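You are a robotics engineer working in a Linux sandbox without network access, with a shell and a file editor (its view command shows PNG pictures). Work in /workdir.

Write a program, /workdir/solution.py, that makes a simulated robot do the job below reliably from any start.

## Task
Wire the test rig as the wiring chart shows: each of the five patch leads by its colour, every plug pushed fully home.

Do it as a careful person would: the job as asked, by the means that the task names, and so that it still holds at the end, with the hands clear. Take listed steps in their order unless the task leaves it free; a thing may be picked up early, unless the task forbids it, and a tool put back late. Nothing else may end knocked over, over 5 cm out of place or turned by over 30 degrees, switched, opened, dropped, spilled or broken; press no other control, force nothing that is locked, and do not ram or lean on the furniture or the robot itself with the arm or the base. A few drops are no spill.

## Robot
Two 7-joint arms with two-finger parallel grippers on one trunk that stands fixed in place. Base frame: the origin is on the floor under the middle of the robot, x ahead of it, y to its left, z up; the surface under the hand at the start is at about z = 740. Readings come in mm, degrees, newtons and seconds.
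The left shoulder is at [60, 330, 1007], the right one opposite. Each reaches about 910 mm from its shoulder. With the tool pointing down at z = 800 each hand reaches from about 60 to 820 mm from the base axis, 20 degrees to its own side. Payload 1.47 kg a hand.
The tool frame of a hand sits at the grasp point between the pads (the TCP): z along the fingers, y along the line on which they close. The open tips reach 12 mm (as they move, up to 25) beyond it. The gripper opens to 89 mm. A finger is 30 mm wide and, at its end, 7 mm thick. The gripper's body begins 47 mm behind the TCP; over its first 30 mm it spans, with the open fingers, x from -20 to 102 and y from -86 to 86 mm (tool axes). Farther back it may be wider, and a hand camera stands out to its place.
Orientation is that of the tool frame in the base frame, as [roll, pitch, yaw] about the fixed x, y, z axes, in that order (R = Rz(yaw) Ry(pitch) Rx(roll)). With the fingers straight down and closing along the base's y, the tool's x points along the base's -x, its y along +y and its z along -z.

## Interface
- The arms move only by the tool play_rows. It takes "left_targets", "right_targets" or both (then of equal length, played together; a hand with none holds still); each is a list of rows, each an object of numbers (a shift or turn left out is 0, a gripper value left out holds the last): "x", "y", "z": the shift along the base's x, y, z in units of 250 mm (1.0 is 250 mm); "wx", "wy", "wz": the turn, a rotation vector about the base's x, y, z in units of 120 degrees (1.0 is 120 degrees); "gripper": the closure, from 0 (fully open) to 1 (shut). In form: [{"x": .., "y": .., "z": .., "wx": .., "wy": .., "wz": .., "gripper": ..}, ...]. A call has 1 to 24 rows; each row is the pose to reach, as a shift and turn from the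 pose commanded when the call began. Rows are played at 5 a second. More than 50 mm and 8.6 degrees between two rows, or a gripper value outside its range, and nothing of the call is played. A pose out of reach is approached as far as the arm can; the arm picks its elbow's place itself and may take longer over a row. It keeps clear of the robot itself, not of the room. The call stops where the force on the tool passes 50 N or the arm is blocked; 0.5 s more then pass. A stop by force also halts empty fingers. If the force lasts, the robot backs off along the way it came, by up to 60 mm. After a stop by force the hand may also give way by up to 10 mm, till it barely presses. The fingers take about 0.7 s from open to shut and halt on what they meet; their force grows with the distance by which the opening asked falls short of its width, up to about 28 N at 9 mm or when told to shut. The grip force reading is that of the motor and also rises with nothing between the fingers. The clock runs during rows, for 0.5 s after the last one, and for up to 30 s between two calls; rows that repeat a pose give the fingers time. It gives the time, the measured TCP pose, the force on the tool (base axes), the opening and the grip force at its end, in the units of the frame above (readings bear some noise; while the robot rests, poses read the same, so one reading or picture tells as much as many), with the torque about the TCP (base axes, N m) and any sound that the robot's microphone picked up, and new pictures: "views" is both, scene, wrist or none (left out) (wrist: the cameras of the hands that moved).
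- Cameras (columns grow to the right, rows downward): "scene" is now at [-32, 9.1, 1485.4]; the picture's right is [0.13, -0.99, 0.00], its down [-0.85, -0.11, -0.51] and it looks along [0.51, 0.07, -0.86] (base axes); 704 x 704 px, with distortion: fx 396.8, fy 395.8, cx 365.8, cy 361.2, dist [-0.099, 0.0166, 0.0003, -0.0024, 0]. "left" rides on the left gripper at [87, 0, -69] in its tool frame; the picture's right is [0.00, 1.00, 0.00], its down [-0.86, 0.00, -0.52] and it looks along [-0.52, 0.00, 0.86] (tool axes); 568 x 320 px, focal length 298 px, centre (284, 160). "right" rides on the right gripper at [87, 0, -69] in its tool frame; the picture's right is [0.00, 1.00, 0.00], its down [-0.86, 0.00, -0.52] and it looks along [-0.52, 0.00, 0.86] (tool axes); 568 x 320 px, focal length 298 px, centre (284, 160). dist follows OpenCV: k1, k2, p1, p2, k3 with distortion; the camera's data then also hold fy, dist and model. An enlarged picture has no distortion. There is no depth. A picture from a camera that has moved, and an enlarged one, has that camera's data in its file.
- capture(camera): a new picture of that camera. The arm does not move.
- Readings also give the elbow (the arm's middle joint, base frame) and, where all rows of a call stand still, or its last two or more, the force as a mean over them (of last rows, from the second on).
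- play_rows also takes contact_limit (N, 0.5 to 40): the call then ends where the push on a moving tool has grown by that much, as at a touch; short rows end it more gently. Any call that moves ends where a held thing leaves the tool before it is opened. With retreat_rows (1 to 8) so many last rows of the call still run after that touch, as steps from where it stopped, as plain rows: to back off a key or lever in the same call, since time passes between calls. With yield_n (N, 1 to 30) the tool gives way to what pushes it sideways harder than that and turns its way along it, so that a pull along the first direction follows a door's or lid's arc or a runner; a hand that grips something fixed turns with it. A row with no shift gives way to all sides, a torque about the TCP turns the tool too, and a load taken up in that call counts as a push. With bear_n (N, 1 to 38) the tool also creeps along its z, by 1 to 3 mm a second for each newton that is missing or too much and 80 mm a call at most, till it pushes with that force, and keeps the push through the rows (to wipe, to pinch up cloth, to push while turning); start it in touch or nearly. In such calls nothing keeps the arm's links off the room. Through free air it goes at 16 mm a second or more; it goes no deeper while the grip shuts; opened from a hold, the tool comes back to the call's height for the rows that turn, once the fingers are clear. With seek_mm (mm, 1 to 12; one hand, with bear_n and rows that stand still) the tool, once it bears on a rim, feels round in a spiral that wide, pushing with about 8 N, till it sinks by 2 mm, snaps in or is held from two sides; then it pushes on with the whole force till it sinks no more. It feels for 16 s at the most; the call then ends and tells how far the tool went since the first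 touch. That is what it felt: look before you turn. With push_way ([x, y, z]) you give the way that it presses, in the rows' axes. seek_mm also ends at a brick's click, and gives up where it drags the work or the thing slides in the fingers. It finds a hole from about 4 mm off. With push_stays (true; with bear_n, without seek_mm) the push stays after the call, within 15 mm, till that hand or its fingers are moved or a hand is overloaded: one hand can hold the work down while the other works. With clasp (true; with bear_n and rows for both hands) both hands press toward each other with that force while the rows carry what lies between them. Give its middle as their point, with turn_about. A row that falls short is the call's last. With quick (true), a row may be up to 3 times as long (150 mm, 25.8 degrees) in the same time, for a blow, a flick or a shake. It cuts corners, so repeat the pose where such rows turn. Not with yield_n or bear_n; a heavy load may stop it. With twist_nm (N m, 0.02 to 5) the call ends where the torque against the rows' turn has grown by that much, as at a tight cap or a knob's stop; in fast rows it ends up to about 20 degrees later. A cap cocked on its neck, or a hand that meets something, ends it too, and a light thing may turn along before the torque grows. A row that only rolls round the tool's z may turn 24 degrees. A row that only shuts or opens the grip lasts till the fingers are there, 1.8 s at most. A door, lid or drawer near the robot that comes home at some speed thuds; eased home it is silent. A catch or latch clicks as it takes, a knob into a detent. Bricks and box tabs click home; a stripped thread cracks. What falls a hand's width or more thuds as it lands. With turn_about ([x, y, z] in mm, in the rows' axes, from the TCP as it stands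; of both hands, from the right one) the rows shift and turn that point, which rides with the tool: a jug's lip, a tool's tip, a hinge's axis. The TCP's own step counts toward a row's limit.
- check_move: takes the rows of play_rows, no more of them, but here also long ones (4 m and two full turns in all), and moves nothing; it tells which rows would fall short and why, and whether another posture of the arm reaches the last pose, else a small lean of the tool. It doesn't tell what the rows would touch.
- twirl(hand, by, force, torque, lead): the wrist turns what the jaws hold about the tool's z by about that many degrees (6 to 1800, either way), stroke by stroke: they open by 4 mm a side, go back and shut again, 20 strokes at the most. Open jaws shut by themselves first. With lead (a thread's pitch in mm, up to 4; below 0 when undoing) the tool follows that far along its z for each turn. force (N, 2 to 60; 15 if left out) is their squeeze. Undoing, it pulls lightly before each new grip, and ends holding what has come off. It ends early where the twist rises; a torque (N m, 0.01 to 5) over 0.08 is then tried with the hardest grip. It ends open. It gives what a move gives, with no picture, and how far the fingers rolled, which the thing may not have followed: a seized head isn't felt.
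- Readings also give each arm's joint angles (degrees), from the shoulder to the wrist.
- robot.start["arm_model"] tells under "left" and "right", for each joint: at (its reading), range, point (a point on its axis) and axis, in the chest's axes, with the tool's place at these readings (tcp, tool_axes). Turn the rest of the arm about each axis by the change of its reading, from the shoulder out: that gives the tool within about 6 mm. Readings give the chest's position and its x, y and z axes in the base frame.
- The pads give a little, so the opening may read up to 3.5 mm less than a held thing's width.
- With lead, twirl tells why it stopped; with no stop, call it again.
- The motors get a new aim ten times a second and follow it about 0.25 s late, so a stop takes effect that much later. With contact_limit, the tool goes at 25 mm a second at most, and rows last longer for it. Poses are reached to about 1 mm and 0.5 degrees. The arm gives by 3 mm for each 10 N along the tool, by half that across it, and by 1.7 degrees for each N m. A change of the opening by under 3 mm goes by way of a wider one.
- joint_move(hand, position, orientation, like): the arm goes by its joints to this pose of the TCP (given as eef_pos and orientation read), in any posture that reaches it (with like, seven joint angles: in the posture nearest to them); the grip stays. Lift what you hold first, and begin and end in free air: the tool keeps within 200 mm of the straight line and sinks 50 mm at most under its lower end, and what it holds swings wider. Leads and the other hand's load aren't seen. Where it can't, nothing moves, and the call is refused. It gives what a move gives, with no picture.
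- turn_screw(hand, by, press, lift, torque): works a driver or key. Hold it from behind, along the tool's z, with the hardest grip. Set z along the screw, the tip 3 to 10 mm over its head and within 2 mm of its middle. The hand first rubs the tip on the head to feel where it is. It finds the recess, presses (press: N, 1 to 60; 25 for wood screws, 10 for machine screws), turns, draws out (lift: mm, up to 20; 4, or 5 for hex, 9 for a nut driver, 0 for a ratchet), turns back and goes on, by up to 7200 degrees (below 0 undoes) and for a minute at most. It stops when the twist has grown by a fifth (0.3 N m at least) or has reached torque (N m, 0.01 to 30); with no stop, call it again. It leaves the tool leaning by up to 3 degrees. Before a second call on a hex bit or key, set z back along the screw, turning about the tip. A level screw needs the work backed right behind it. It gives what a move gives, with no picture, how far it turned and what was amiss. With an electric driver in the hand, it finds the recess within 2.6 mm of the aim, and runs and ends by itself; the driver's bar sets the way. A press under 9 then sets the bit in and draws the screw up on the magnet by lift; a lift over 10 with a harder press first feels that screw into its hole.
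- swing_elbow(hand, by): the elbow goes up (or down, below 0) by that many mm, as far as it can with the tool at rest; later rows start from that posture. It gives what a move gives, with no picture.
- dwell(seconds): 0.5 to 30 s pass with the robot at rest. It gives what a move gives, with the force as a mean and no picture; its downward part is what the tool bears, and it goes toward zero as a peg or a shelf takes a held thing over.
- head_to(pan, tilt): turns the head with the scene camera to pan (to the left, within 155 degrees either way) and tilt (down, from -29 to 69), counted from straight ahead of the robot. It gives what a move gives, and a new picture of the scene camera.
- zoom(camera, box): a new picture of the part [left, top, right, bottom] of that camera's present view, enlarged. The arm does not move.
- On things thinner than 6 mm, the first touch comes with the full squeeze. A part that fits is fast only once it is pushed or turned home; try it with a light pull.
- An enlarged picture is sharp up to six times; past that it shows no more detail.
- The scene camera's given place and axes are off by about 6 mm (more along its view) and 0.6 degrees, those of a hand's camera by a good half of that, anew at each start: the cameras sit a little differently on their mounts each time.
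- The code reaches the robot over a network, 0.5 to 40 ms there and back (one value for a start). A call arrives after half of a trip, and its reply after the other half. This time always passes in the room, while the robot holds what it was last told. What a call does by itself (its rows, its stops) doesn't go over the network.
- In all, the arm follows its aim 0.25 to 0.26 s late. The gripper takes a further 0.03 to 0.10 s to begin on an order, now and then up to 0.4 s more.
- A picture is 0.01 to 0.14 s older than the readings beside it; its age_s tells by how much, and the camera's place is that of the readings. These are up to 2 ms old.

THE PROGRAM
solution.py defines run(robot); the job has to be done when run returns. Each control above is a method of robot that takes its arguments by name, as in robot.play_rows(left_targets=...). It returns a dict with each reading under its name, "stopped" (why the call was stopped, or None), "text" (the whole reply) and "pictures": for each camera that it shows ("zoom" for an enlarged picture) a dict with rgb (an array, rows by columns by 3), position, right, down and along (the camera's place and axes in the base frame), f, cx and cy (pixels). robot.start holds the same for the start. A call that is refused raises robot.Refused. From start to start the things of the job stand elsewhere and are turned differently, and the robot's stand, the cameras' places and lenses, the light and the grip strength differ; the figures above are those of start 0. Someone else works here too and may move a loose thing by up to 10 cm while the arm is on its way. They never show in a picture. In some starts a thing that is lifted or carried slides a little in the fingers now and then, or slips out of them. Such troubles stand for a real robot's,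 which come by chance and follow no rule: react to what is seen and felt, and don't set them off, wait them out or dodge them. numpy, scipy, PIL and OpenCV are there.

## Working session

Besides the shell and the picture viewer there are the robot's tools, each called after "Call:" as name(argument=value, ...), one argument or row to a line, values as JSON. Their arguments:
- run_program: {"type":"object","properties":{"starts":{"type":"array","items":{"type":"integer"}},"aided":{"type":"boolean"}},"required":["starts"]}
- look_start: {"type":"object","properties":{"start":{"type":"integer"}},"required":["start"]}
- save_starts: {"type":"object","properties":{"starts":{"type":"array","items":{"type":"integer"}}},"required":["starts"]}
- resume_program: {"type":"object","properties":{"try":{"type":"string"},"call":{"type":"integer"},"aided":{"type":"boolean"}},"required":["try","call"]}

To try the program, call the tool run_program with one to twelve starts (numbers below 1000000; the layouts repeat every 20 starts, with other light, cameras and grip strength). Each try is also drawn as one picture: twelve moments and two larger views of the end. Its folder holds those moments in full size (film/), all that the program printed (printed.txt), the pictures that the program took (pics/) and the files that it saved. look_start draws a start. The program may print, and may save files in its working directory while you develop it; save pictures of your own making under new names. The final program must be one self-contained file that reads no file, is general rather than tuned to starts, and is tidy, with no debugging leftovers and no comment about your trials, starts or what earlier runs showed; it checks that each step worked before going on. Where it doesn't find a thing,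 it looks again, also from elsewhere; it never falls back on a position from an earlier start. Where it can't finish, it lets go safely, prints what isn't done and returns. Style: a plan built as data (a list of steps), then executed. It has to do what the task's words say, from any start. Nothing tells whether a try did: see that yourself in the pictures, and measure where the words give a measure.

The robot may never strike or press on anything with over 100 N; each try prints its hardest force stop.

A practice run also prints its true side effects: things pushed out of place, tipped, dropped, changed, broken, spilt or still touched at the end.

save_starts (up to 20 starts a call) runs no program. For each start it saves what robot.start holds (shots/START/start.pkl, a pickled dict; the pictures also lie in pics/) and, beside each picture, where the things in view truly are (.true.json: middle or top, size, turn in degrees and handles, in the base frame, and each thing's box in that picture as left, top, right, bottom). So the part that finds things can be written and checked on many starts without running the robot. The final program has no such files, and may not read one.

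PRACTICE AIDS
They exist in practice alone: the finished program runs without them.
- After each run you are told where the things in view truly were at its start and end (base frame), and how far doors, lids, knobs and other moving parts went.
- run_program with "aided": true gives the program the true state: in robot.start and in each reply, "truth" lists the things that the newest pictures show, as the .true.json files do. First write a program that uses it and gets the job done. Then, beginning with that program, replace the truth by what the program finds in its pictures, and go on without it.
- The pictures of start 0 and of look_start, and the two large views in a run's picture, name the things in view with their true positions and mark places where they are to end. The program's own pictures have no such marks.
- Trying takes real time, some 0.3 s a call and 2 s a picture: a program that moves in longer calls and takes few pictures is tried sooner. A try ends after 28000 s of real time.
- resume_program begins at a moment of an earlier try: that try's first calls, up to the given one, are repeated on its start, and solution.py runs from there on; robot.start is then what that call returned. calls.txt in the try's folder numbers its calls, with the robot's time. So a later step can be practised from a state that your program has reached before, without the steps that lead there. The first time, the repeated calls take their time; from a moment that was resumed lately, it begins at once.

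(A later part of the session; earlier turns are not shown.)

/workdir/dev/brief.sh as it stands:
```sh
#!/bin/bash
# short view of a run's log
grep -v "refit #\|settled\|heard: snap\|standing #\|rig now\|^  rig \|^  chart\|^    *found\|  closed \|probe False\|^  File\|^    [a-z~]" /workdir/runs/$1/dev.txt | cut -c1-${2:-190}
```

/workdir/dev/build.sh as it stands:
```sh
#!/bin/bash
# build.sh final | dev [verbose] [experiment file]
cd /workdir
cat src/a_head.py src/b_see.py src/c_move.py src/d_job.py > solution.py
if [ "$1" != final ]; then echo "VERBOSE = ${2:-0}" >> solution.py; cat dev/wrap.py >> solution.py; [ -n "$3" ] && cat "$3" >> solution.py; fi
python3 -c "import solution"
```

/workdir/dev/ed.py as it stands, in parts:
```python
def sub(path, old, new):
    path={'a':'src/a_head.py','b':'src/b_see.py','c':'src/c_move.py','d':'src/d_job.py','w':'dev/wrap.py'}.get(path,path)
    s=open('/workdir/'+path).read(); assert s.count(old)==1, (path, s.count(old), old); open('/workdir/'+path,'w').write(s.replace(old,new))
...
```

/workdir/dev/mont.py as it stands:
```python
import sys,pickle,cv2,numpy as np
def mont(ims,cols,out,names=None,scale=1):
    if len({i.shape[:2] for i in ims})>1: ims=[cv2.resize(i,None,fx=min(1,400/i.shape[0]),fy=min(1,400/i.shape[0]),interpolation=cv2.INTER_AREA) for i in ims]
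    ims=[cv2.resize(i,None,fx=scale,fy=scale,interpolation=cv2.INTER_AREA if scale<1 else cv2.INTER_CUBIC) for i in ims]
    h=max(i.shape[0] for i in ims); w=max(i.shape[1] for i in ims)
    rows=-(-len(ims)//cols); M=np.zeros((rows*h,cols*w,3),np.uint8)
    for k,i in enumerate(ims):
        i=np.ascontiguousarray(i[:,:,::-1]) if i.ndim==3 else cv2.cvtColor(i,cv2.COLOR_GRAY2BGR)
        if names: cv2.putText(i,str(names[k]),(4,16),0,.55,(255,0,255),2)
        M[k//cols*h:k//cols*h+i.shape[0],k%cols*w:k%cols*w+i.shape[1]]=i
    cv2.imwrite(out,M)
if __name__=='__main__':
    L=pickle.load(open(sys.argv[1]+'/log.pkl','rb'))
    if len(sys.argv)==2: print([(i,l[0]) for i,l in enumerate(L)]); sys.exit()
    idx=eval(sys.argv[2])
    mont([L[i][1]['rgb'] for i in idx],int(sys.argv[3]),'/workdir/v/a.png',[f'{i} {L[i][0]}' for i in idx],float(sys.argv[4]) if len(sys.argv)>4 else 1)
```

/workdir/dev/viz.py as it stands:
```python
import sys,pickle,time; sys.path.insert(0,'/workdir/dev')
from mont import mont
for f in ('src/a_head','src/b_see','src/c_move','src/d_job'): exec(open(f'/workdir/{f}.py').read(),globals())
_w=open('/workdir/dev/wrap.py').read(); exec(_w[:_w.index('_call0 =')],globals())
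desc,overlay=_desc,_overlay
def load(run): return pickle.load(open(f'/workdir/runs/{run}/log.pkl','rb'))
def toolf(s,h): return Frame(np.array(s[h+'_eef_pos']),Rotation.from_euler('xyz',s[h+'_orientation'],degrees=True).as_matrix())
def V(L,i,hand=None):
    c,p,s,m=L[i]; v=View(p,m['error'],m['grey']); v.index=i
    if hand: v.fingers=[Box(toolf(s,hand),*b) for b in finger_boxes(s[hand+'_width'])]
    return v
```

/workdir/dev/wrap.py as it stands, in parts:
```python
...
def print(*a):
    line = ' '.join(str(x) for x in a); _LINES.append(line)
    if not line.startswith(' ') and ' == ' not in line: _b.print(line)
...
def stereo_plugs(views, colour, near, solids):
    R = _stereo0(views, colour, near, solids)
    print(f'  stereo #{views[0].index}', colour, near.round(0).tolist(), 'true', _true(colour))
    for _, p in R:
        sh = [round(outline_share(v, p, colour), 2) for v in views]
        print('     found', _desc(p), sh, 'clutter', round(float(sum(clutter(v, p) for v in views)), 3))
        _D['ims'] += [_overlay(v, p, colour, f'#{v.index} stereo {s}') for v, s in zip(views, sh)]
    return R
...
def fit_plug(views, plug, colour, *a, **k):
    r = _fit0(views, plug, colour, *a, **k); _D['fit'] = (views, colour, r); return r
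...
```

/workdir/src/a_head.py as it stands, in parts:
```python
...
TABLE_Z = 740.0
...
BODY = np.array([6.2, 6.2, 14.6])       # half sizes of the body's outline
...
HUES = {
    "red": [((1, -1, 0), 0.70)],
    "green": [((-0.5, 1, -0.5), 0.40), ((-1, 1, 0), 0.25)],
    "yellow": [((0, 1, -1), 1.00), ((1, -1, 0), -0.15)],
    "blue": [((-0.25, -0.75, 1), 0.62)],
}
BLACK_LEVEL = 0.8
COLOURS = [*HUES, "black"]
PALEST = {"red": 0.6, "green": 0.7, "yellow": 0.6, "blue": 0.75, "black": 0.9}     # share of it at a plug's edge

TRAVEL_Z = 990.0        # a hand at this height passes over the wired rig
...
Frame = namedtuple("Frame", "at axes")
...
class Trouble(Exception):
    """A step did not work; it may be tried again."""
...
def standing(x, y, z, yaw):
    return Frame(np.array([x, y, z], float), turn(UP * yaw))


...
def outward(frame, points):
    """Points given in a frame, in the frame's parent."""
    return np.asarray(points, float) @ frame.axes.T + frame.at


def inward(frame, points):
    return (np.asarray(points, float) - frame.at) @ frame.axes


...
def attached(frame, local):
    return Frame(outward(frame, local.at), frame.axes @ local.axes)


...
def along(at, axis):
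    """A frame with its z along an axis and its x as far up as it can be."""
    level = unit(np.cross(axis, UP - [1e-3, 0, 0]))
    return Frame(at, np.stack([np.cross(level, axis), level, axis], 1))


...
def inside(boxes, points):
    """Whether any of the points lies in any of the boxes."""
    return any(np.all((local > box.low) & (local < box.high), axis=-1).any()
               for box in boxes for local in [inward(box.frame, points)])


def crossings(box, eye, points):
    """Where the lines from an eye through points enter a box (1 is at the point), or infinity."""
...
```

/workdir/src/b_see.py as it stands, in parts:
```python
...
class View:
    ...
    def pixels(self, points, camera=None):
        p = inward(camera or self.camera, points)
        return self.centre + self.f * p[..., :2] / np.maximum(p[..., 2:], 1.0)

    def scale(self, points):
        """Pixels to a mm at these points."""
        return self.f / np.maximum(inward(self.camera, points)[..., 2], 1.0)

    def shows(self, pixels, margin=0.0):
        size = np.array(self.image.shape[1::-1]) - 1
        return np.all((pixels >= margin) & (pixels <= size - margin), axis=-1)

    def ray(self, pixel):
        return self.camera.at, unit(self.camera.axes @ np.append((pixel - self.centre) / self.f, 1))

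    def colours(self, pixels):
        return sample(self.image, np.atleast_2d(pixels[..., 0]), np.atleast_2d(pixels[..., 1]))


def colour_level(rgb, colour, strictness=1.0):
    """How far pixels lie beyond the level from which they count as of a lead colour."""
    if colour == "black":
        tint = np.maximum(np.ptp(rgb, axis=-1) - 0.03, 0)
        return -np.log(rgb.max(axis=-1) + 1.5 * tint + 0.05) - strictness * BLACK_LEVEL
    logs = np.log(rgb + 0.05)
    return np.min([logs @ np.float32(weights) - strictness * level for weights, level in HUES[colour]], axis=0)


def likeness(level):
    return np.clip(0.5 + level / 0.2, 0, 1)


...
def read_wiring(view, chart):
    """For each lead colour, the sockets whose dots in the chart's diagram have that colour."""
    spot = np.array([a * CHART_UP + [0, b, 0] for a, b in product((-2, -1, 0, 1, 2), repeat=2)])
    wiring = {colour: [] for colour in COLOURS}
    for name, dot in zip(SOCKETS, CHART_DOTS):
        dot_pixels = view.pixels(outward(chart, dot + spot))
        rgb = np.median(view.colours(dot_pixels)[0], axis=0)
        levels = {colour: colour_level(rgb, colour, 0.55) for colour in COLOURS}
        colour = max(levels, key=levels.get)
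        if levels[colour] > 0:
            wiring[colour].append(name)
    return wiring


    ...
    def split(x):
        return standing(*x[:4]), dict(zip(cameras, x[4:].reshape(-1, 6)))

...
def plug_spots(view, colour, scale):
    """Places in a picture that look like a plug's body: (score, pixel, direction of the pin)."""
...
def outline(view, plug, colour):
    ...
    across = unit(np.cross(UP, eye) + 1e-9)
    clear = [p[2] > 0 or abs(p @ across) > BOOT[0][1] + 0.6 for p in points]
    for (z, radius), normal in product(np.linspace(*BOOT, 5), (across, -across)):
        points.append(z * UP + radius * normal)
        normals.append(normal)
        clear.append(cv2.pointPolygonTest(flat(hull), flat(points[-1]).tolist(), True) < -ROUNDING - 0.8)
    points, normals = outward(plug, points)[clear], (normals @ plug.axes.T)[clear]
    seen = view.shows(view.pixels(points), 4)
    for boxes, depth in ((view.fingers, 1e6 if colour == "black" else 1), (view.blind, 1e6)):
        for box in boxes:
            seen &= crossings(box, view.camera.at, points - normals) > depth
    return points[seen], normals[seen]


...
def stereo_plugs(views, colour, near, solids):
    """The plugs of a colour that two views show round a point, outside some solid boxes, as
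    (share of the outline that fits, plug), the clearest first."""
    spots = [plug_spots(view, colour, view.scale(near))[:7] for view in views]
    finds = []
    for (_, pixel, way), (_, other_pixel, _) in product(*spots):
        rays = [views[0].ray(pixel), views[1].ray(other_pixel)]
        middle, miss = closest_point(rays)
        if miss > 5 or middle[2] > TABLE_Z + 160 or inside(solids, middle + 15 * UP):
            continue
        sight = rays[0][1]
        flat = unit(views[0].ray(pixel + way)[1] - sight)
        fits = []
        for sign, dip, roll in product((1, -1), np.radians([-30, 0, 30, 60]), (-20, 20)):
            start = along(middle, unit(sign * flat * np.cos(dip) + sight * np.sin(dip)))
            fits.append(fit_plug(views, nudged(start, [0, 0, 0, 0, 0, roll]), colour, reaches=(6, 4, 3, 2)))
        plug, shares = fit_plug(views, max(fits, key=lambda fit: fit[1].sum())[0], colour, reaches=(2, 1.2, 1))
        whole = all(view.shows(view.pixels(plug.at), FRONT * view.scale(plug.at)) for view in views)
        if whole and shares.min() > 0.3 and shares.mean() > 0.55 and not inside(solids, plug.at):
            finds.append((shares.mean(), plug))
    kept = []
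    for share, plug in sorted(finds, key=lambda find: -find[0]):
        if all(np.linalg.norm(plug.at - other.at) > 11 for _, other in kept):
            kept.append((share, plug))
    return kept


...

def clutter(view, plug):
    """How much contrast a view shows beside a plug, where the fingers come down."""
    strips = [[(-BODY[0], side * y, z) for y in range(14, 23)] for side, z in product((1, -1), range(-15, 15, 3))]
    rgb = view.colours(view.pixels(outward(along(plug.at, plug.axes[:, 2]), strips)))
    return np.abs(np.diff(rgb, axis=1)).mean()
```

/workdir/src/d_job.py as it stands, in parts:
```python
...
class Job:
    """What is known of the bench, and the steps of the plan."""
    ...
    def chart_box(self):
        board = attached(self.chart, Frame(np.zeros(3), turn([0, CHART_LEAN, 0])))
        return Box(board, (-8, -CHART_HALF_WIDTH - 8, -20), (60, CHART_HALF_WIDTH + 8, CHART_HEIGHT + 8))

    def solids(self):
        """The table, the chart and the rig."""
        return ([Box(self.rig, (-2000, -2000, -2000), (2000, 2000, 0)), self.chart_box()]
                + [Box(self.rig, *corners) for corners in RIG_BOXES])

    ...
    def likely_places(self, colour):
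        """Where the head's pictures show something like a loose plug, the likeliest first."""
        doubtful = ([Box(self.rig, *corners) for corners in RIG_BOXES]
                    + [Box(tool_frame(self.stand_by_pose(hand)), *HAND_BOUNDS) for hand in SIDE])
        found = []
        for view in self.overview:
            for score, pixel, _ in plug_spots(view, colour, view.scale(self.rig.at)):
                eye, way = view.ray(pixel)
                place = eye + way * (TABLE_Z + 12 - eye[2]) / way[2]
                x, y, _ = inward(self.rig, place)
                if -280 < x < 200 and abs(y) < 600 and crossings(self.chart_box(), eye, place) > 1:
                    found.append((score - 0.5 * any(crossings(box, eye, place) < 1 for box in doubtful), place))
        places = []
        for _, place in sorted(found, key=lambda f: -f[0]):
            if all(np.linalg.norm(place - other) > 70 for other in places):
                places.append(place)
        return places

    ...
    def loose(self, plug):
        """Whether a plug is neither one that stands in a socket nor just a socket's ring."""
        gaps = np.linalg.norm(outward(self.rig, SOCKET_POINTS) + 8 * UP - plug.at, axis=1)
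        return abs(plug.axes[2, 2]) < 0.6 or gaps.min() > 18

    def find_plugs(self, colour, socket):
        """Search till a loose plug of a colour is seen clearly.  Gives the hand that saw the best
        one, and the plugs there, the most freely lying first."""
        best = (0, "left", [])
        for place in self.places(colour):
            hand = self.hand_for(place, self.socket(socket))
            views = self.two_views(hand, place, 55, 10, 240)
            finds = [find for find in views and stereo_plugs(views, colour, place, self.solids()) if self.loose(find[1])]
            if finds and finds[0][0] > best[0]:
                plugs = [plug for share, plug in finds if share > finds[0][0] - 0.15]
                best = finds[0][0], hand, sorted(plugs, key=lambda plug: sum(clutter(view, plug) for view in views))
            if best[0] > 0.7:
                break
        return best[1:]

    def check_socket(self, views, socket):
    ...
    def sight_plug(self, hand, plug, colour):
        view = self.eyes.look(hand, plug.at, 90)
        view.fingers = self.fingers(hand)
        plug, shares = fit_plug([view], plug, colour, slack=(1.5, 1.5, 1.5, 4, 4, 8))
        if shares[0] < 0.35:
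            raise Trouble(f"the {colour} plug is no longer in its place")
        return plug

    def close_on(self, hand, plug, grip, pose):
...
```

```bash
cd /workdir; cat dev/wrap.py; cat dev/t17.py dev/t18.py; cat dev/ed.py
```

```text
# ================================================================ development logging
import pickle as _pickle, time as _time, traceback as _tb
_D = dict(job=None, log=[], n=0, truth=[], ims=[], cpu=0)
import builtins as _b
_LINES = []
def print(*a):
    line = ' '.join(str(x) for x in a); _LINES.append(line)
    if not line.startswith(' ') and ' == ' not in line: _b.print(line)
def _desc(p):
    e = p.axes[:, 2]; q = along(p.at, e)
    return (f"c{outward(p,[0,0,3]).round(1).tolist()} psi {np.degrees(np.arctan2(-e[1],-e[0])):.0f} tilt {90-np.degrees(np.arcsin(-e[2])):.1f} "
            f"roll {(heading(within(q,p))+45)%90-45:.0f}")
def _true(colour, at=None):
    T = [t for t in _D['truth'] if t['name'] == colour + ' banana plug']
    if at is not None and T: T = [min(T, key=lambda t: np.linalg.norm(np.array(t['centre']) - at))]
    return [(t['centre'], t.get('yaw'), t.get('tilt')) for t in T]
def _overlay(view, plug, colour, text='', size=260, mm=36):
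    c = view.pixels(outward(plug, [0, 0, 3])); k = size / 2 / (mm * view.scale(plug.at))
    M = np.array([[k, 0, size / 2 - k * c[0]], [0, k, size / 2 - k * c[1]]])
    im = cv2.warpAffine(np.clip(view.image * 150, 0, 255).astype(np.uint8), M, (size, size), flags=cv2.INTER_CUBIC)
    P, n, f, w = find_edges(view, plug, colour, 1.5)
    for a, ww, ff in zip(view.pixels(P), w, f):
        q = M @ np.append(a, 1); cv2.circle(im, (int(q[0] * 16), int(q[1] * 16)), 14, (0, 255, 255) if ww > .5 and abs(ff) < .6 else (255, 0, 255), -1, cv2.LINE_AA, 4)
    q = M @ np.append(view.pixels(pin_tip(plug)), 1); cv2.circle(im, (int(q[0] * 16), int(q[1] * 16)), 30, (255, 255, 0), 1, cv2.LINE_AA, 4)
    cv2.putText(im, text, (3, 13), 0, .42, (255, 255, 255), 1, cv2.LINE_AA)
    return im
_call0 = Body.call
def _call(self, control, **kw):
    r = _D['reply'] = _call0(self, control, **kw); _D['n'] += 1
    if r.get('truth'): 
        names = {t['name'] for t in r['truth']}
        _D['truth'] = r['truth'] + [t for t in _D['truth'] if t['name'] not in names]
    if control in ('play_rows', 'joint_move'):
        h = kw.get('hand') or ('left' if 'left_targets' in kw else 'right')
        extra = [l for l in r['text'].split('\n') if not l.startswith(('left_', 'right_', 'chest', 'head', 'clock', 'left j', 'right j', 'stops so'))]
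        if VERBOSE or extra:
            print(f"    {r['clock']:.1f} {h[0]} n{len(kw.get(h+'_targets',[]))}", self.pose(h).round(1).tolist(), 'F', r.get(h+'_mean force', r[h+'_contact_force']), 'w', self.width(h), r[h + '_finger_force'],
                  'q', np.round(r[h + '_joint angles']).astype(int).tolist(), 'el', round(r[h + '_elbow'][2]), ' | '.join(extra).replace('the force on the tool changed by as much as was asked','touch').split('; the commanded')[0][:170])
    return r
Body.call = _call
_reach0 = Body.can_reach
def _reach(self, hand, poses):
    ok = _reach0(self, hand, poses)
    if not ok: print('   cannot reach', hand, poses[-1].round(0).tolist())
    return ok
Body.can_reach = _reach
_look0 = Eyes.look
def _look(self, camera, point, span):
    v = _look0(self, camera, point, span); s = self.body.state
    v.index = len(_D['log'])
    _D['log'].append((camera, _D['reply']['pictures']['zoom'], {k: x for k, x in s.items() if k != 'pictures'},
                      dict(error=self.errors[camera], grey=self.greys[camera], point=point, step=_D.get('step'), grips={k: tuple(g) for k, g in _D['job'].grips.items()}, rig=_D['job'].rig and tuple(_D['job'].rig), truth=_D['truth'], seated=dict(_D['job'].seated))))
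    return v
Eyes.look = _look
_stereo0 = stereo_plugs
def stereo_plugs(views, colour, near, solids):
    R = _stereo0(views, colour, near, solids)
    print(f'  stereo #{views[0].index}', colour, near.round(0).tolist(), 'true', _true(colour))
    for _, p in R:
        sh = [round(outline_share(v, p, colour), 2) for v in views]
        print('     found', _desc(p), sh, 'clutter', round(float(sum(clutter(v, p) for v in views)), 3))
        _D['ims'] += [_overlay(v, p, colour, f'#{v.index} stereo {s}') for v, s in zip(views, sh)]
    return R
_fit0 = fit_plug
def fit_plug(views, plug, colour, *a, **k):
    r = _fit0(views, plug, colour, *a, **k); _D['fit'] = (views, colour, r); return r
def _wrap(name, after=None):
    f0 = getattr(Job, name)
    def f(self, *a, **k):
        _D['job'] = self
        if name in ('connect', 'calibrate', 'find_rig', 'read_chart', 'inspect', 'recover', 'look_round', 'park', 'examine', 'lay_again', 'put_down'):
            if name in ('connect', 'calibrate', 'inspect'): _D['step'] = (name, *a)
            if name in ('connect', 'inspect'): _snapshot(self, (name, *a))
            print(f"{self.body.state.get('clock')} call {_D['n']} == {name} {a} cpu {_time.process_time():.0f}")
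        try: r = f0(self, *a, **k)
        finally:
            if after: after(self, *a)
        return r
    setattr(Job, name, f)
def _a_rig(s, *a):
    if s.rig: print('  rig', s.rig.at.round(1), round(heading(s.rig), 2), {k: e.round(2).tolist() for k, e in s.eyes.errors.items()}, [(c, len(n)) for c, _, n, _ in s.sightings], {k: g.round().tolist() for k, g in s.eyes.greys.items()})
def _a_chart(s, *a):
    if s.chart: print('  chart', s.chart.at.round(0), round(heading(s.chart), 1), s.wiring)
def _a_plug(s, hand, plug, colour):
    views, _, (p, sh) = _D['fit']; _D['colour'] = colour
    print(f'  refit #{views[0].index}', _desc(p), sh.round(2), 'true', _true(colour, p.at))
    _D['ims'] += [_overlay(v, p, colour, f'#{v.index} pre {x:.2f}') for v, x in zip(views, sh)]
def _a_close(s, hand, plug, grip, pose):
    _snapshot(s, ('closed', hand, _D['colour']))
    print('  closed', hand, 'pose', pose.round(0).tolist(), 'nominal', grip.at.round(1), 'held', hand in s.grips and s.grips[hand].at.round(1), 'w', s.body.width(hand), 'true', _true(_D['colour'], plug.at))
_stand0 = standing_plug
def standing_plug(views, colour, socket, ring):
    p = _stand0(views, colour, socket, ring)
    print(f'  standing #{views[0].index}', colour, p and ((p.at - socket - FRONT * UP).round(1).tolist(), [round(outline_share(v, p, colour), 2) for v in views]))
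    _D['ims'] += [_overlay(v, p or Frame(socket + FRONT * UP, DOWN), colour, f'#{v.index} stand {bool(p)}') for v in views]
    return p
_settle0 = Body.settle
def _settle(self, hand, local, target, tol):
    n = _D['n']; _settle0(self, hand, local, target, tol); _D['tip'] = (hand, local, target)
    if tol < 1: print('   settled', _D['n'] - n, (outward(self.frame(hand), local) - target).round(1))
Body.settle = _settle
_move0 = Body.move
def _move(self, hand, *p, **k):
    r = _move0(self, hand, *p, **k)
    if k.get('touch') == 6: print('   probe', r, (outward(self.frame(hand), _D['tip'][1]) - _D['tip'][2] + 4 * UP).round(1))
    return r
Body.move = _move
def _a_grip(s, hand, colour, socket):
    views = _D['fit'][0]; g = s.grips[hand]; p = attached(s.body.frame(hand), g); sh = [outline_share(v, p, colour) for v in views]
    print(f'  grip #{views[0].index}', _desc(p), np.round(sh, 2), 'true', _true(colour, p.at), 'held', g.at.round(1), 'slant', round(np.degrees(np.arctan2(g.axes[2, 2], g.axes[0, 2])), 1),
          'anchors', [(v.camera.at - nudged(v.given, s.eyes.errors[c]).at).round(1).tolist() for v, c in zip(views, (hand, other_hand(hand)))])
    _D['ims'] += [_overlay(v, p, colour, f'#{v.index} grip {x:.2f}') for v, x in zip(views, sh)]
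def _a_connect(s, colour, socket): print('  after', socket, s.socket(socket).round(1), _true(colour))
_way0 = Job.way_in
def _way(self, hand, socket):
    yaw, poses = _way0(self, hand, socket)
    print('  way in', hand, 'yaw', round(SIDE[hand] * (yaw - heading(self.rig))), 'gate rise', round(poses[-2][2] - poses[-1][2]), 'cramp', round(cramp(hand, poses)))
    return yaw, poses
Job.way_in = _way
_press0 = Body.press
def _press(self, hand, force):
    _press0(self, hand, force); z = outward(self.frame(hand), PAD_CORNER * [-1, 1, 1])[2] - min(map(_D['job'].socket, SOCKETS), key=lambda p: np.linalg.norm((p - outward(self.frame(hand), [0, 0, 25]))[:2]))[2]
    print('   pressed', force, 'clearance', round(z, 1), 'snap' in self.sounds)
Body.press = _press
for _n, _a in dict(find_rig=_a_rig, calibrate=_a_rig, read_chart=_a_chart, sight_plug=_a_plug, close_on=_a_close, follow_rig=lambda s: print('  rig now', s.rig.at.round(1), round(heading(s.rig), 2)), park=None, examine=None, lay_again=None, put_down=None, sight_grip=_a_grip, connect=_a_connect, recover=None, look_round=None, inspect=None).items():
    if hasattr(Job, _n): _wrap(_n, _a)
def _snapshot(job, label):
    e = job.eyes
    pics = {k: {**{a: b for a, b in p.items() if a != 'rgb'}, 'shape': p['rgb'].shape} for k, p in e.pictures.items()}
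    _D.setdefault('states', []).append(dict(label=label, clock=job.body.state.get('clock'), state=_pickle.dumps(dict(
        pics=pics, mounts={k: tuple(m) for k, m in e.mounts.items()}, errors=e.errors, greys=e.greys, rig=tuple(job.rig), chart=tuple(job.chart), wiring=job.wiring,
        seated=job.seated, entered=job.entered, hints=job.hints, grips={k: tuple(m) for k, m in job.grips.items()}, body={k: v for k, v in job.body.state.items() if k not in ('pictures', 'truth')}))))
def _restore(robot, blob):
    s = _pickle.loads(blob); start = robot.start
    pics = {k: {**p, 'rgb': np.zeros(p['shape'], np.uint8)} for k, p in s['pics'].items()}
    robot.start = {**s['body'], **start, 'pictures': pics}
    job = _D['job'] = Job(robot); e = job.eyes
    e.mounts = {k: Frame(*m) for k, m in s['mounts'].items()}; e.errors, e.greys = s['errors'], s['greys']
    job.rig, job.chart = Frame(*s['rig']), Frame(*s['chart']); job.grips = {k: Frame(*m) for k, m in s['grips'].items()}
    job.wiring, job.seated, job.entered, job.hints = s['wiring'], s['seated'], s['entered'], s['hints']
    return job
_recover0 = Job.recover
def _recover(self):
    _D['troubles'] = _D.get('troubles', 0) + 1
    if _D['troubles'] > globals().get('MAX_TROUBLES', 25): raise RuntimeError('too many troubles')
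    _recover0(self)
Job.recover = _recover
_run0 = run
def run(robot):
    try: (globals().get('experiment') or _run0)(robot)
    except Exception: print(_tb.format_exc())
    _pickle.dump(_D['log'], open('log.pkl', 'wb')); _pickle.dump(_D.get('states'), open('states.pkl', 'wb'))
    ims = _D['ims']
    for k in range(0, len(ims), 28):
        part = ims[k:k + 28] + [0 * ims[0]] * (-len(ims[k:k + 28]) % 7)
        cv2.imwrite(f'fits{k // 28}.png', np.vstack([np.hstack(part[i:i + 7]) for i in range(0, len(part), 7)])[:, :, ::-1])
    print('calls', _D['n'], 'pictures', len(_D['log']), 'cpu', round(_time.process_time()))
    open('dev.txt', 'w').write('\n'.join(_LINES) + '\n')
from viz import *
L=load(sys.argv[1]); ims=[]
col=sys.argv[3]
for i in eval(sys.argv[2]):
    v=V(L,i); im=L[i][1]['rgb'].copy()
    S=plug_spots(v,col,v.scale(L[i][3]['point']))
    for k,(sc,px,way) in enumerate(S[:10]):
        c=(255,0,255)
        cv2.line(im,tuple(px.astype(int)),tuple((px+way*25).astype(int)),c,1); cv2.putText(im,'%d:%.2f'%(k,sc),tuple((px+[5,0]).astype(int)),0,.4,c,1)
    cv2.putText(im,str(i),(3,14),0,.5,(255,255,0),1)
    ims.append(im)
mont(ims,2,'v/a.png')
# all stereo pairs of some runs: misses and false finds
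import viz,sys,re
from viz import *
only=sys.argv[2] if len(sys.argv)>2 else None
ims=[]
for run in sys.argv[1].split(','):
  L=load(run)
  for line in open(f'/workdir/runs/{run}/dev.txt'):
    k=re.match(r'\s+stereo #(\d+) (\w+) (\[.*?\])',line)
    if not k: continue
    i,col,near=int(k[1]),k[2],np.array(eval(k[3]))
    if only and col!=only: continue
    vs=[V(L,j,L[j][0]) for j in (i,i+1)]
    rig=Frame(*L[i][3]['rig'])
    t=time.time(); J=Job.__new__(Job); J.rig=rig; J.chart=attached(rig,standing(190,0,0,0)); R=[p for _,p in stereo_plugs(vs,col,near,J.solids()) if J.loose(p)]
    T=[np.array(t['centre']) for t in L[i+1][3]['truth'] if t['name']==col+' banana plug']
    vis=[t for t in T if all(v.shows(v.pixels(t),20) for v in vs)]
    out=[]
    for p in R:
        e=min((outward(p,[0,0,3])-t for t in T),key=np.linalg.norm)
        sh=[round(outline_share(v,p,col),2) for v in vs]
        out.append(f"{'ok' if np.linalg.norm(e)<4 else 'FALSE'} {e.round(1) if np.linalg.norm(e)<4 else inward(rig,p.at).round()} {sh}")
        if np.linalg.norm(e)>=4: ims+=[overlay(v,p,col,f'{run[-2:]} {i}',size=190) for v in vs]
    missed=[inward(rig,t).round().tolist() for t in vis if all(np.linalg.norm(outward(p,[0,0,3])-t)>4 for p in R)]
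    print(run,i,col,f'{time.time()-t:.1f}s',' | '.join(out),('MISSED '+str(missed)) if missed else '')
if ims: mont(ims,8,'v/a.png')
def sub(path, old, new):
    path={'a':'src/a_head.py','b':'src/b_see.py','c':'src/c_move.py','d':'src/d_job.py','w':'dev/wrap.py'}.get(path,path)
    s=open('/workdir/'+path).read(); assert s.count(old)==1, (path, s.count(old), old); open('/workdir/'+path,'w').write(s.replace(old,new))
def cut(path, start, end, new):
    path={'a':'src/a_head.py','b':'src/b_see.py','c':'src/c_move.py','d':'src/d_job.py','w':'dev/wrap.py'}.get(path,path)
    s=open('/workdir/'+path).read(); a=s.index(start); b=s.index(end,a); open('/workdir/'+path,'w').write(s[:a]+new+s[b:])
```

```bash
cd /workdir; cat dev/viz.py; ls runs | tail -15; dev/brief.sh 023_start126 200 | sed -n 1,200p | grep -n -i -E "black|==" | head -80
```

```text
import sys,pickle,time; sys.path.insert(0,'/workdir/dev')
from mont import mont
for f in ('src/a_head','src/b_see','src/c_move','src/d_job'): exec(open(f'/workdir/{f}.py').read(),globals())
_w=open('/workdir/dev/wrap.py').read(); exec(_w[:_w.index('_call0 =')],globals())
desc,overlay=_desc,_overlay
def load(run): return pickle.load(open(f'/workdir/runs/{run}/log.pkl','rb'))
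def toolf(s,h): return Frame(np.array(s[h+'_eef_pos']),Rotation.from_euler('xyz',s[h+'_orientation'],degrees=True).as_matrix())
def V(L,i,hand=None):
    c,p,s,m=L[i]; v=View(p,m['error'],m['grey']); v.index=i
    if hand: v.fingers=[Box(toolf(s,hand),*b) for b in finger_boxes(s[hand+'_width'])]
    return v
020_start108
021_start121
022_start121
023_start102
023_start107
023_start114
023_start117
023_start121
023_start123
023_start124
023_start125
023_start126
023_start128
023_start130
023_start139
1:0.0 call 0 == park ('left',) cpu 2
2:4.2 call 2 == park ('right',) cpu 2
3:7.7 call 4 == find_rig () cpu 2
4:13.0 call 10 == read_chart () cpu 3
5:13.0 call 12 == calibrate ('left',) cpu 4
6:29.8 call 24 == calibrate ('right',) cpu 5
7:46.2 call 36 == look_round () cpu 6
8:46.2 call 39 == connect ('yellow', 'LOAD 10 OHM') cpu 7
14:94.0 call 64 == connect ('yellow', 'BRIDGE OUT A') cpu 14
20:127.0 call 87 == connect ('red', 'SUPPLY +') cpu 17
26:176.1 call 112 == connect ('red', 'BRIDGE DC +') cpu 24
32:208.4 call 134 == connect ('black', 'SUPPLY -') cpu 28
33:  stereo #35 black [302.0, 324.0, 752.0] true [([298.0, 363.0, 751.0], -83.0, 90), ([303.0, 323.0, 751.0], -83.0, 90)]
38:256.7 call 159 == connect ('black', 'BRIDGE DC -') cpu 35
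39:  stereo #40 black [254.0, -5.0, 760.0] true [([292.0, 57.0, 750.0], 125.0, 79), ([398.0, 110.0, 827.0], -87.0, 0)]
41:connect black BRIDGE DC -: the black plug has to be laid down afresh
42:278.0 call 172 == recover () cpu 43
43:278.0 call 172 == put_down ('left',) cpu 43
45:292.3 call 178 == park ('left',) cpu 43
46:296.5 call 180 == connect ('black', 'BRIDGE DC -') cpu 43
47:296.5 call 180 == look_round () cpu 43
52:  stereo #46 black [265.0, -19.0, 752.0] true [([232.0, 46.0, 749.0], 105.0, 78), ([398.0, 110.0, 827.0], -87.0, 0)]
53:307.6 call 191 == park ('left',) cpu 53
54:  stereo #48 black [253.0, 281.0, 752.0] true [([232.0, 46.0, 749.0], 105.0, 78), ([398.0, 110.0, 827.0], -87.0, 0)]
55:  stereo #50 black [277.0, -319.0, 752.0] true [([232.0, 46.0, 749.0], 105.0, 78), ([398.0, 110.0, 827.0], -87.0, 0)]
56:  stereo #52 black [445.0, -12.0, 752.0] true [([232.0, 46.0, 749.0], 105.0, 78), ([398.0, 110.0, 827.0], -87.0, 0)]
57:345.8 call 213 == park ('left',) cpu 62
58:  stereo #54 black [433.0, 288.0, 752.0] true [([232.0, 46.0, 749.0], 105.0, 78), ([398.0, 110.0, 827.0], -87.0, 0)]
59:  stereo #56 black [457.0, -311.0, 752.0] true [([232.0, 46.0, 749.0], 105.0, 78), ([398.0, 110.0, 827.0], -87.0, 0)]
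60:370.9 call 228 == lay_again ('black', 'SUPPLY -') cpu 80
61:370.9 call 228 == examine ('SUPPLY -',) cpu 80
62:370.9 call 228 == park ('right',) cpu 80
68:connect black BRIDGE DC -: no loose black plug was within reach
69:435.8 call 258 == recover () cpu 83
70:438.2 call 260 == park ('left',) cpu 83
71:441.5 call 262 == connect ('black', 'BRIDGE DC -') cpu 83
72:  stereo #63 black [254.0, -5.0, 760.0] true [([299.0, 55.0, 750.0], 128.0, 79), ([398.0, 110.0, 827.0], -87.0, 0)]
74:connect black BRIDGE DC -: the black plug has to be laid down afresh
75:458.8 call 275 == recover () cpu 87
76:458.8 call 275 == put_down ('left',) cpu 87
78:472.5 call 281 == park ('left',) cpu 87
79:476.6 call 283 == connect ('black', 'BRIDGE DC -') cpu 87
80:476.6 call 283 == look_round () cpu 87
85:  stereo #69 black [265.0, -19.0, 752.0] true [([229.0, 45.0, 749.0], 105.0, 78), ([398.0, 110.0, 827.0], -87.0, 0)]
86:488.4 call 294 == park ('left',) cpu 93
87:  stereo #71 black [253.0, 281.0, 752.0] true [([229.0, 45.0, 749.0], 105.0, 78), ([398.0, 110.0, 827.0], -87.0, 0)]
88:  stereo #73 black [277.0, -319.0, 752.0] true [([229.0, 45.0, 749.0], 105.0, 78), ([398.0, 110.0, 827.0], -87.0, 0)]
89:  stereo #75 black [445.0, -12.0, 752.0] true [([229.0, 45.0, 749.0], 105.0, 78), ([398.0, 110.0, 827.0], -87.0, 0)]
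90:524.5 call 316 == park ('left',) cpu 103
91:  stereo #77 black [433.0, 288.0, 752.0] true [([229.0, 45.0, 749.0], 105.0, 78), ([398.0, 110.0, 827.0], -87.0, 0)]
92:  stereo #79 black [457.0, -311.0, 752.0] true [([229.0, 45.0, 749.0], 105.0, 78), ([398.0, 110.0, 827.0], -87.0, 0)]
93:551.4 call 331 == lay_again ('black', 'SUPPLY -') cpu 112
94:551.4 call 331 == examine ('SUPPLY -',) cpu 112
100:connect black BRIDGE DC -: no loose black plug was within reach
101:603.1 call 359 == recover () cpu 115
102:605.4 call 361 == park ('left',) cpu 115
103:608.6 call 363 == connect ('black', 'BRIDGE DC -') cpu 115
104:  stereo #86 black [254.0, -5.0, 760.0] true [([244.0, 34.0, 755.0], 130.0, 61), ([398.0, 110.0, 827.0], -88.0, 0)]
109:644.5 call 385 == connect ('blue', 'LOAD COM') cpu 122
110:644.5 call 385 == look_round () cpu 122
118:696.1 call 415 == connect ('blue', 'BRIDGE OUT B') cpu 129
126:729.5 call 437 == connect ('green', 'SUPPLY EARTH') cpu 134
133:789.6 call 469 == connect ('green', 'BRIDGE EARTH') cpu 141
139:825.1 call 490 == inspect () cpu 148
```

```bash
cd /workdir; cat > dev/t31.py <<'EOF'
from viz import *
L=load(sys.argv[1]); ims=[]
for i in eval(sys.argv[2]):
    v=V(L,i); im=L[i][1]['rgb'].copy()
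    T=[np.array(t['centre']) for t in L[i][3]['truth'] if t['name']=='black banana plug']
    for t in T:
        if t[2]>790: continue
        px=v.pixels(t)
        if not v.shows(px,5): continue
        s=v.scale(t); k=300/2/(30*s)
        M=np.array([[k,0,150-k*px[0]],[0,k,150-k*px[1]]])
        a=cv2.warpAffine(np.clip(v.image*150,0,255).astype(np.uint8),M,(300,300),flags=cv2.INTER_CUBIC)
        lev=colour_level(v.image,'black',0.95)
        b=cv2.warpAffine((likeness(lev)*255).astype(np.uint8),M,(300,300),flags=cv2.INTER_CUBIC)
        ims+=[a,np.dstack([b]*3)]
        print(i,L[i][0],'scale',round(float(s),2),'grey',L[i][3]['grey'].round(),'centre',v.colours(px[None])[0][0].round(2),'table',v.colours(v.pixels(t+[-25,0,-9])[None])[0][0].round(2),v.colours(v.pixels(t+[25,0,-9])[None])[0][0].round(2))
mont(ims,4,'v/a.png')
EOF
python3 dev/t31.py 023_start126 "[44,45,46,47,69,70]"
```

```text
44 scene scale 1.06 grey [153. 153. 147.] centre [0.56 0.55 0.58] table [0.83 0.96 0.94] [0.44 0.53 0.51]
46 left scale 1.37 grey [160. 153. 142.] centre [0.55 0.54 0.58] table [0.88 1.03 1.  ] [0.46 0.53 0.51]
47 left scale 1.37 grey [160. 153. 142.] centre [0.6  0.6  0.63] table [0.82 0.96 0.93] [0.44 0.54 0.5 ]
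69 left scale 1.37 grey [160. 153. 142.] centre [0.6  0.59 0.63] table [0.96 1.12 1.08] [0.57 0.68 0.66]
70 left scale 1.37 grey [160. 153. 142.] centre [0.66 0.65 0.69] table [0.89 1.05 1.01] [0.51 0.61 0.57]
```

View /workdir/v/a.png

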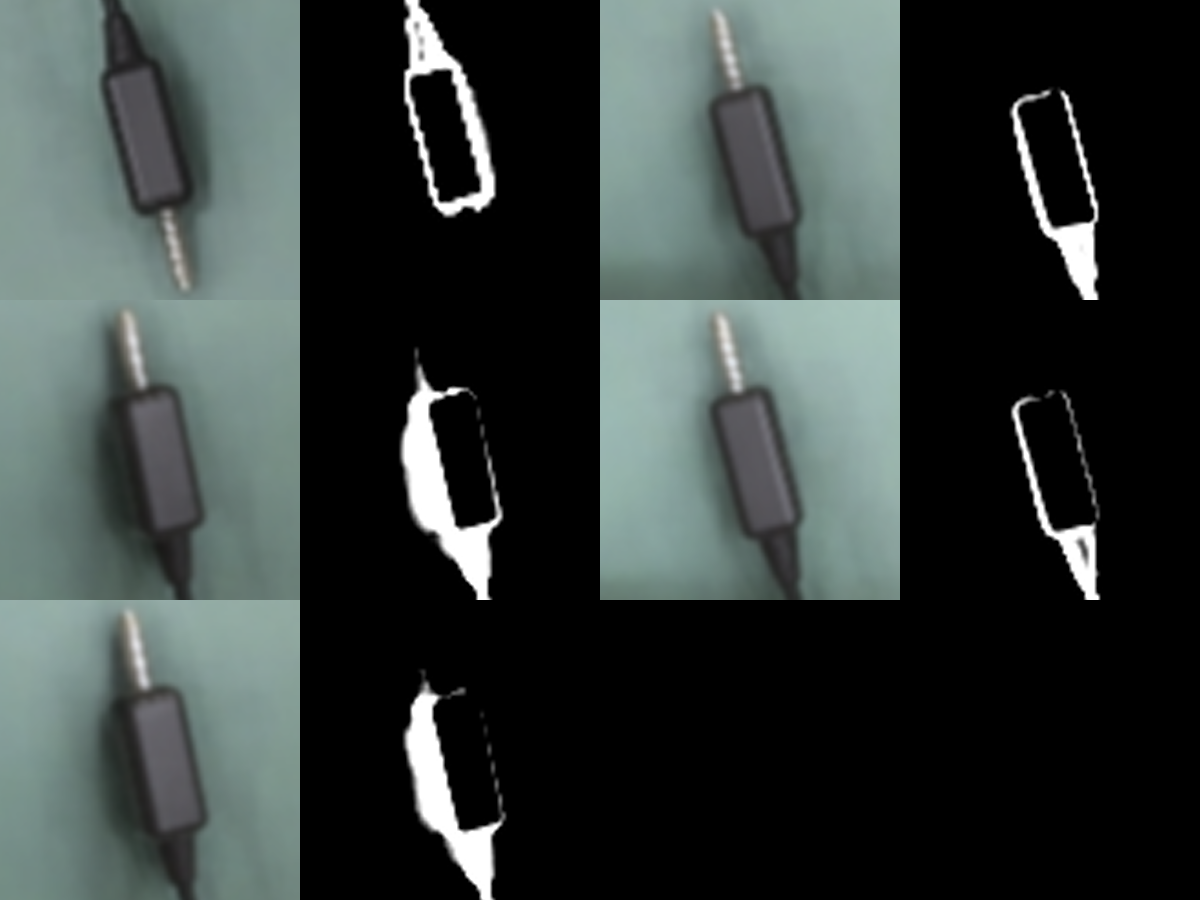

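```bash
cd /workdir; cat > dev/t32.py <<'EOF'
import viz
from viz import *
def mk(w,lv):
    def colour_level(rgb, colour, strictness=1.0):
        tint = np.maximum(np.ptp(rgb, axis=-1) - 0.03, 0)
        return -np.log(rgb.max(axis=-1) + w * tint + 0.05) - strictness * lv
    return colour_level
L=load('023_start126')
for w,lv in ((1.5,.8),(1.5,.6),(1.5,.5),(3,.5),(4,.4),(4,.3)):
    viz.colour_level=mk(w,lv)
    out=[]
    for i in (44,46,47,69,70):
        v=V(L,i); t=[np.array(t['centre']) for t in L[i][3]['truth'] if t['name']=='black banana plug' and t['centre'][2]<790][0]
        S=plug_spots(v,'black',v.scale(L[i][3]['point']))
        out.append([(k,round(s[0],2)) for k,s in enumerate(S) if np.linalg.norm(s[1]-v.pixels(t))<10*v.scale(t)])
    for i in (46,69):
        vs=[V(L,j,L[j][0]) for j in (i,i+1)]
        rig=Frame(*L[i][3]['rig']); J=Job.__new__(Job); J.rig=rig; J.chart=attached(rig,standing(190,0,0,0))
        out.append([(round(s,2),outward(p,[0,0,3]).round(1).tolist()) for s,p in stereo_plugs(vs,'black',L[i][3]['point'],J.solids()) if J.loose(p)])
    print(w,lv,out)
EOF
python3 dev/t32.py; python3 dev/t17.py 023_start126 "[44,45]" black
```

```text
1.5 0.8 [[], [(10, 0.65)], [(2, 0.79)], [], [(3, 0.73)], [(np.float64(0.63), [342.1, -19.4, 775.8]), (np.float64(0.61), [339.0, 18.6, 776.8])], []]
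1.5 0.6 [[(36, 0.67)], [(0, 1.0)], [(0, 0.95)], [(1, 0.93)], [(0, 0.98)], [(np.float64(0.82), [231.8, 46.1, 747.7])], [(np.float64(0.81), [228.9, 45.4, 748.5])]]
1.5 0.5 [[(2, 0.92)], [(0, 1.0)], [(1, 0.91)], [(0, 1.0)], [(0, 0.94)], [(np.float64(0.82), [232.0, 46.1, 747.4]), (np.float64(0.62), [341.6, 18.9, 774.9]), (np.float64(0.62), [320.5, 1.1, 805.2])], [(np.float64(0.82), [228.9, 45.4, 748.6]), (np.float64(0.67), [337.7, 18.4, 779.5])]]
3 0.5 [[(2, 0.93)], [(0, 1.0)], [(0, 0.95)], [(0, 1.0)], [(0, 0.97)], [(np.float64(0.83), [231.8, 46.1, 747.7])], [(np.float64(0.82), [228.8, 45.4, 749.0]), (np.float64(0.59), [339.7, 18.6, 777.7])]]
4 0.4 [[(0, 0.98)], [(0, 1.0)], [(0, 0.94)], [(0, 1.0)], [(0, 0.96)], [(np.float64(0.84), [231.8, 46.0, 747.5]), (np.float64(0.56), [340.6, 18.4, 776.4])], [(np.float64(0.81), [229.0, 45.5, 748.5]), (np.float64(0.59), [339.5, 18.6, 777.8])]]
4 0.3 [[(1, 0.96)], [(0, 1.0)], [(5, 0.9)], [(0, 1.0)], [(1, 0.93)], [(np.float64(0.82), [232.0, 46.0, 747.2])], [(np.float64(0.82), [228.8, 45.4, 749.0]), (np.float64(0.59), [338.6, 28.5, 778.6])]]
```

View /workdir/v/a.png

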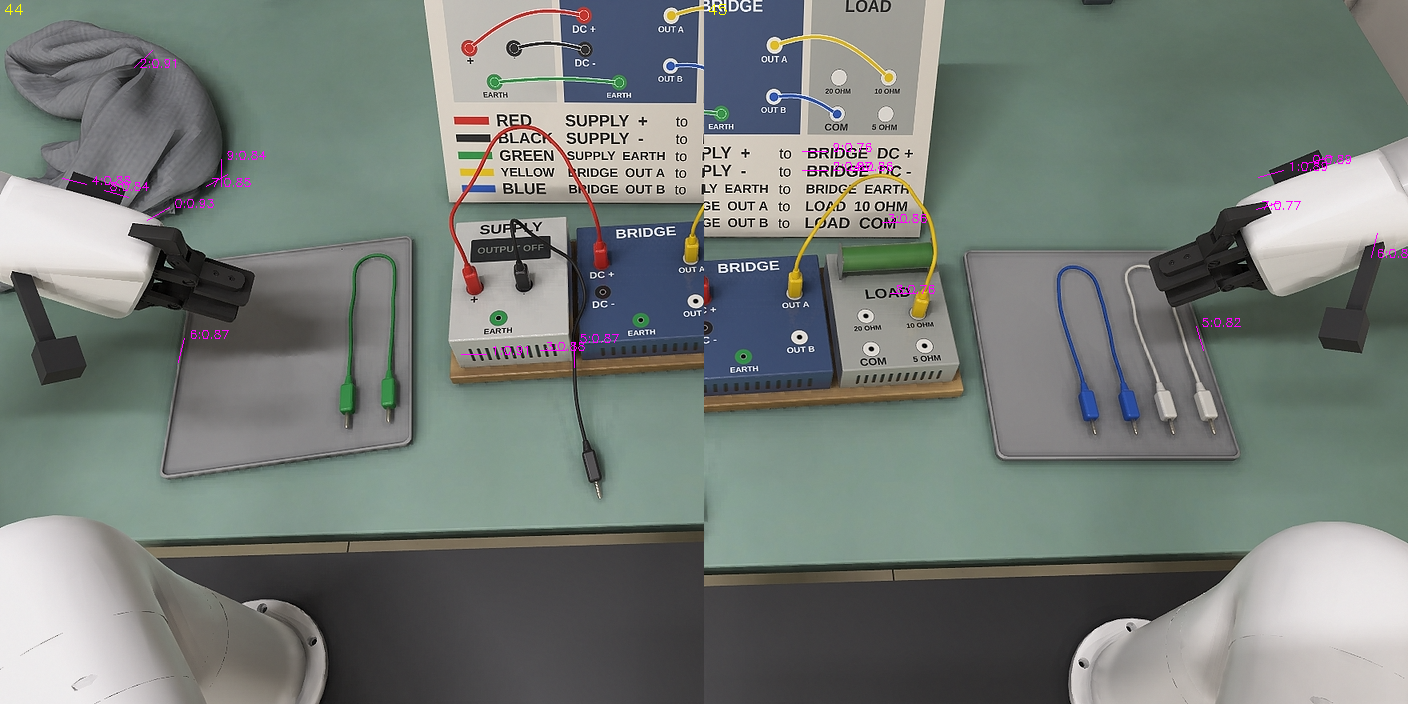

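```bash
cd /workdir/dev; python3 - <<'EOF'
from ed import *
sub('a','''BLACK_LEVEL = 0.8
COLOURS = [*HUES, "black"]
PALEST = {"red": 0.6, "green": 0.7, "yellow": 0.6, "blue": 0.75, "black": 0.9}     # share of it at a plug's edge
''','''# For black, and for black that mirrors the light: the weight on any tint, and the level of darkness.
BLACKS = {"black": (1.5, 0.8), "shiny black": (4.0, 0.4)}
# The share of its level that a shade still has at a plug's edge.
PALEST = {"red": 0.6, "green": 0.7, "yellow": 0.6, "blue": 0.75, "black": 0.9, "shiny black": 0.9}
SHADES = {**{colour: [colour] for colour in HUES}, "black": list(BLACKS)}
''')
sub('b','''    if colour == "black":
        tint = np.maximum(np.ptp(rgb, axis=-1) - 0.03, 0)
        return -np.log(rgb.max(axis=-1) + 1.5 * tint + 0.05) - strictness * BLACK_LEVEL
''','''    if colour in BLACKS:
        weight, level = BLACKS[colour]
        tint = np.maximum(np.ptp(rgb, axis=-1) - 0.03, 0)
        return -np.log(rgb.max(axis=-1) + weight * tint + 0.05) - strictness * level
''')
sub('b','wiring = {colour: [] for colour in COLOURS}','wiring = {colour: [] for colour in SHADES}')
sub('b','levels = {colour: colour_level(rgb, colour, 0.55) for colour in COLOURS}','levels = {colour: colour_level(rgb, colour, 0.55) for colour in wiring}')
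sub('b','1e6 if colour == "black" else 1','1e6 if colour in BLACKS else 1')
sub('b','''        if whole and shares.min() > 0.3 and shares.mean() > 0.55 and not inside(solids, plug.at):
''','''        sunk = inside(solids, plug.at + [(5, 0, 0), (-5, 0, 0), (0, 5, 0), (0, -5, 0)])
        if whole and not sunk and shares.min() > 0.3 and shares.mean() > 0.55:
''')
sub('d','''        for view in self.overview:
            for score, pixel, _ in plug_spots(view, colour, view.scale(self.rig.at)):
                eye, way = view.ray(pixel)
                place = eye + way * (TABLE_Z + 12 - eye[2]) / way[2]
                x, y, _ = inward(self.rig, place)
                if -280 < x < 200 and abs(y) < 600 and crossings(self.chart_box(), eye, place) > 1:
                    found.append((score - 0.5 * any(crossings(box, eye, place) < 1 for box in doubtful), place))
''','''        for view, (rank, shade) in product(self.overview, enumerate(SHADES[colour])):
            for score, pixel, _ in plug_spots(view, shade, view.scale(self.rig.at)):
                eye, way = view.ray(pixel)
                place = eye + way * (TABLE_Z + 12 - eye[2]) / way[2]
                x, y, _ = inward(self.rig, place)
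                if -250 < x < 200 and abs(y) < 600 and crossings(self.chart_box(), eye, place) > 1:
                    doubt = any(crossings(box, eye, place) < 1 for box in doubtful)
                    found.append((score - 0.5 * doubt - 0.1 * rank, place))
''')
sub('d','''            finds = [find for find in views and stereo_plugs(views, colour, place, self.solids()) if self.loose(find[1])]
            if finds and finds[0][0] > best[0]:
                plugs = [plug for share, plug in finds if share > finds[0][0] - 0.15]
                best = finds[0][0], hand, sorted(plugs, key=lambda plug: sum(clutter(view, plug) for view in views))
            if best[0] > 0.7:
                break
        return best[1:]
''','''            for shade in SHADES[colour] if views else []:
                finds = [find for find in stereo_plugs(views, shade, place, self.solids()) if self.loose(find[1])]
                if finds and finds[0][0] > best[0]:
                    plugs = [plug for share, plug in finds if share > finds[0][0] - 0.15]
                    best = finds[0][0], hand, sorted(plugs, key=lambda plug: clutter(views, plug))
                if best[0] > 0.7:
                    return best[1:]
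        return best[1:]
''')
sub('b','''def clutter(view, plug):
    """How much contrast a view shows beside a plug, where the fingers come down."""
    strips = [[(-BODY[0], side * y, z) for y in range(14, 23)] for side, z in product((1, -1), range(-15, 15, 3))]
    rgb = view.colours(view.pixels(outward(along(plug.at, plug.axes[:, 2]), strips)))
    return np.abs(np.diff(rgb, axis=1)).mean()
''','''def clutter(views, plug):
    """How much contrast the views show beside a plug, where the fingers come down."""
    strips = [[(-BODY[0], side * y, z) for y in range(14, 23)] for side, z in product((1, -1), range(-15, 15, 3))]
    points = outward(along(plug.at, plug.axes[:, 2]), strips)
    return sum(np.abs(np.diff(view.colours(view.pixels(points)), axis=1)).mean() for view in views)
''')
sub('w',"round(float(sum(clutter(v, p) for v in views)), 3)","round(float(clutter(views, p)), 3)")
sub('w',"t['name'] == colour + ' banana plug'","t['name'] == colour.split()[-1] + ' banana plug'")
sub('d','''        plug, shares = fit_plug([view], plug, colour, slack=(1.5, 1.5, 1.5, 4, 4, 8))
        if shares[0] < 0.35:
            raise Trouble(f"the {colour} plug is no longer in its place")
        return plug
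''','''        for shade in SHADES[colour]:
            fitted, shares = fit_plug([view], plug, shade, slack=(1.5, 1.5, 1.5, 4, 4, 8))
            if shares[0] > 0.35:
                return fitted
        raise Trouble(f"the {colour} plug is no longer in its place")
''')
EOF
cd ..; grep -n COLOURS src/*.py dev/wrap.py; dev/build.sh dev 0
cat > dev/t33.py <<'EOF'
# rank of the true black plug among the head's likely places
from viz import *
import glob
for path in sorted(glob.glob('/workdir/runs/0*/log.pkl')):
    run=path.split('/')[-2]
    if run[:3] not in sys.argv[1].split(','): continue
    L=load(run); out=[]
    for i in range(len(L)-1):
        if L[i][0]=='scene' and L[i+1][0]=='scene' and L[i][3]['rig'] and abs(np.linalg.norm(L[i][3]['point']-L[i+1][3]['point'])-580)<2:
            J=Job.__new__(Job); J.rig=Frame(*L[i][3]['rig']); J.chart=attached(J.rig,standing(190,0,0,0)); J.overview=[V(L,i),V(L,i+1)]
            T=[np.array(t['centre']) for t in L[i+1][3]['truth'] if t['name']=='black banana plug' and t['tilt']>8]
            if not T: continue
            P=J.likely_places('black')
            out.append((i,[k for k,p in enumerate(P) if any(np.linalg.norm((p-t)[:2])<45 for t in T)][:1]))
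    print(run,out,flush=True)
EOF
python3 dev/t33.py 016,017,018,019,023
```

```text
src/a_head.py:34:RING_COLOURS = {"+": "red", "-": "black", "EARTH": "green"}     # by the last word of a socket's name
src/d_job.py:213:        plug = standing_plug(views, colour, point, RING_COLOURS.get(socket.split()[-1]))Traceback (most recent call last):
  File "/workdir/dev/t33.py", line 15, in <module>
    print(run,out,flush=True)
    ~~~~~^^^^^^^^^^^^^^^^^^^^
TypeError: print() got an unexpected keyword argument 'flush'
```

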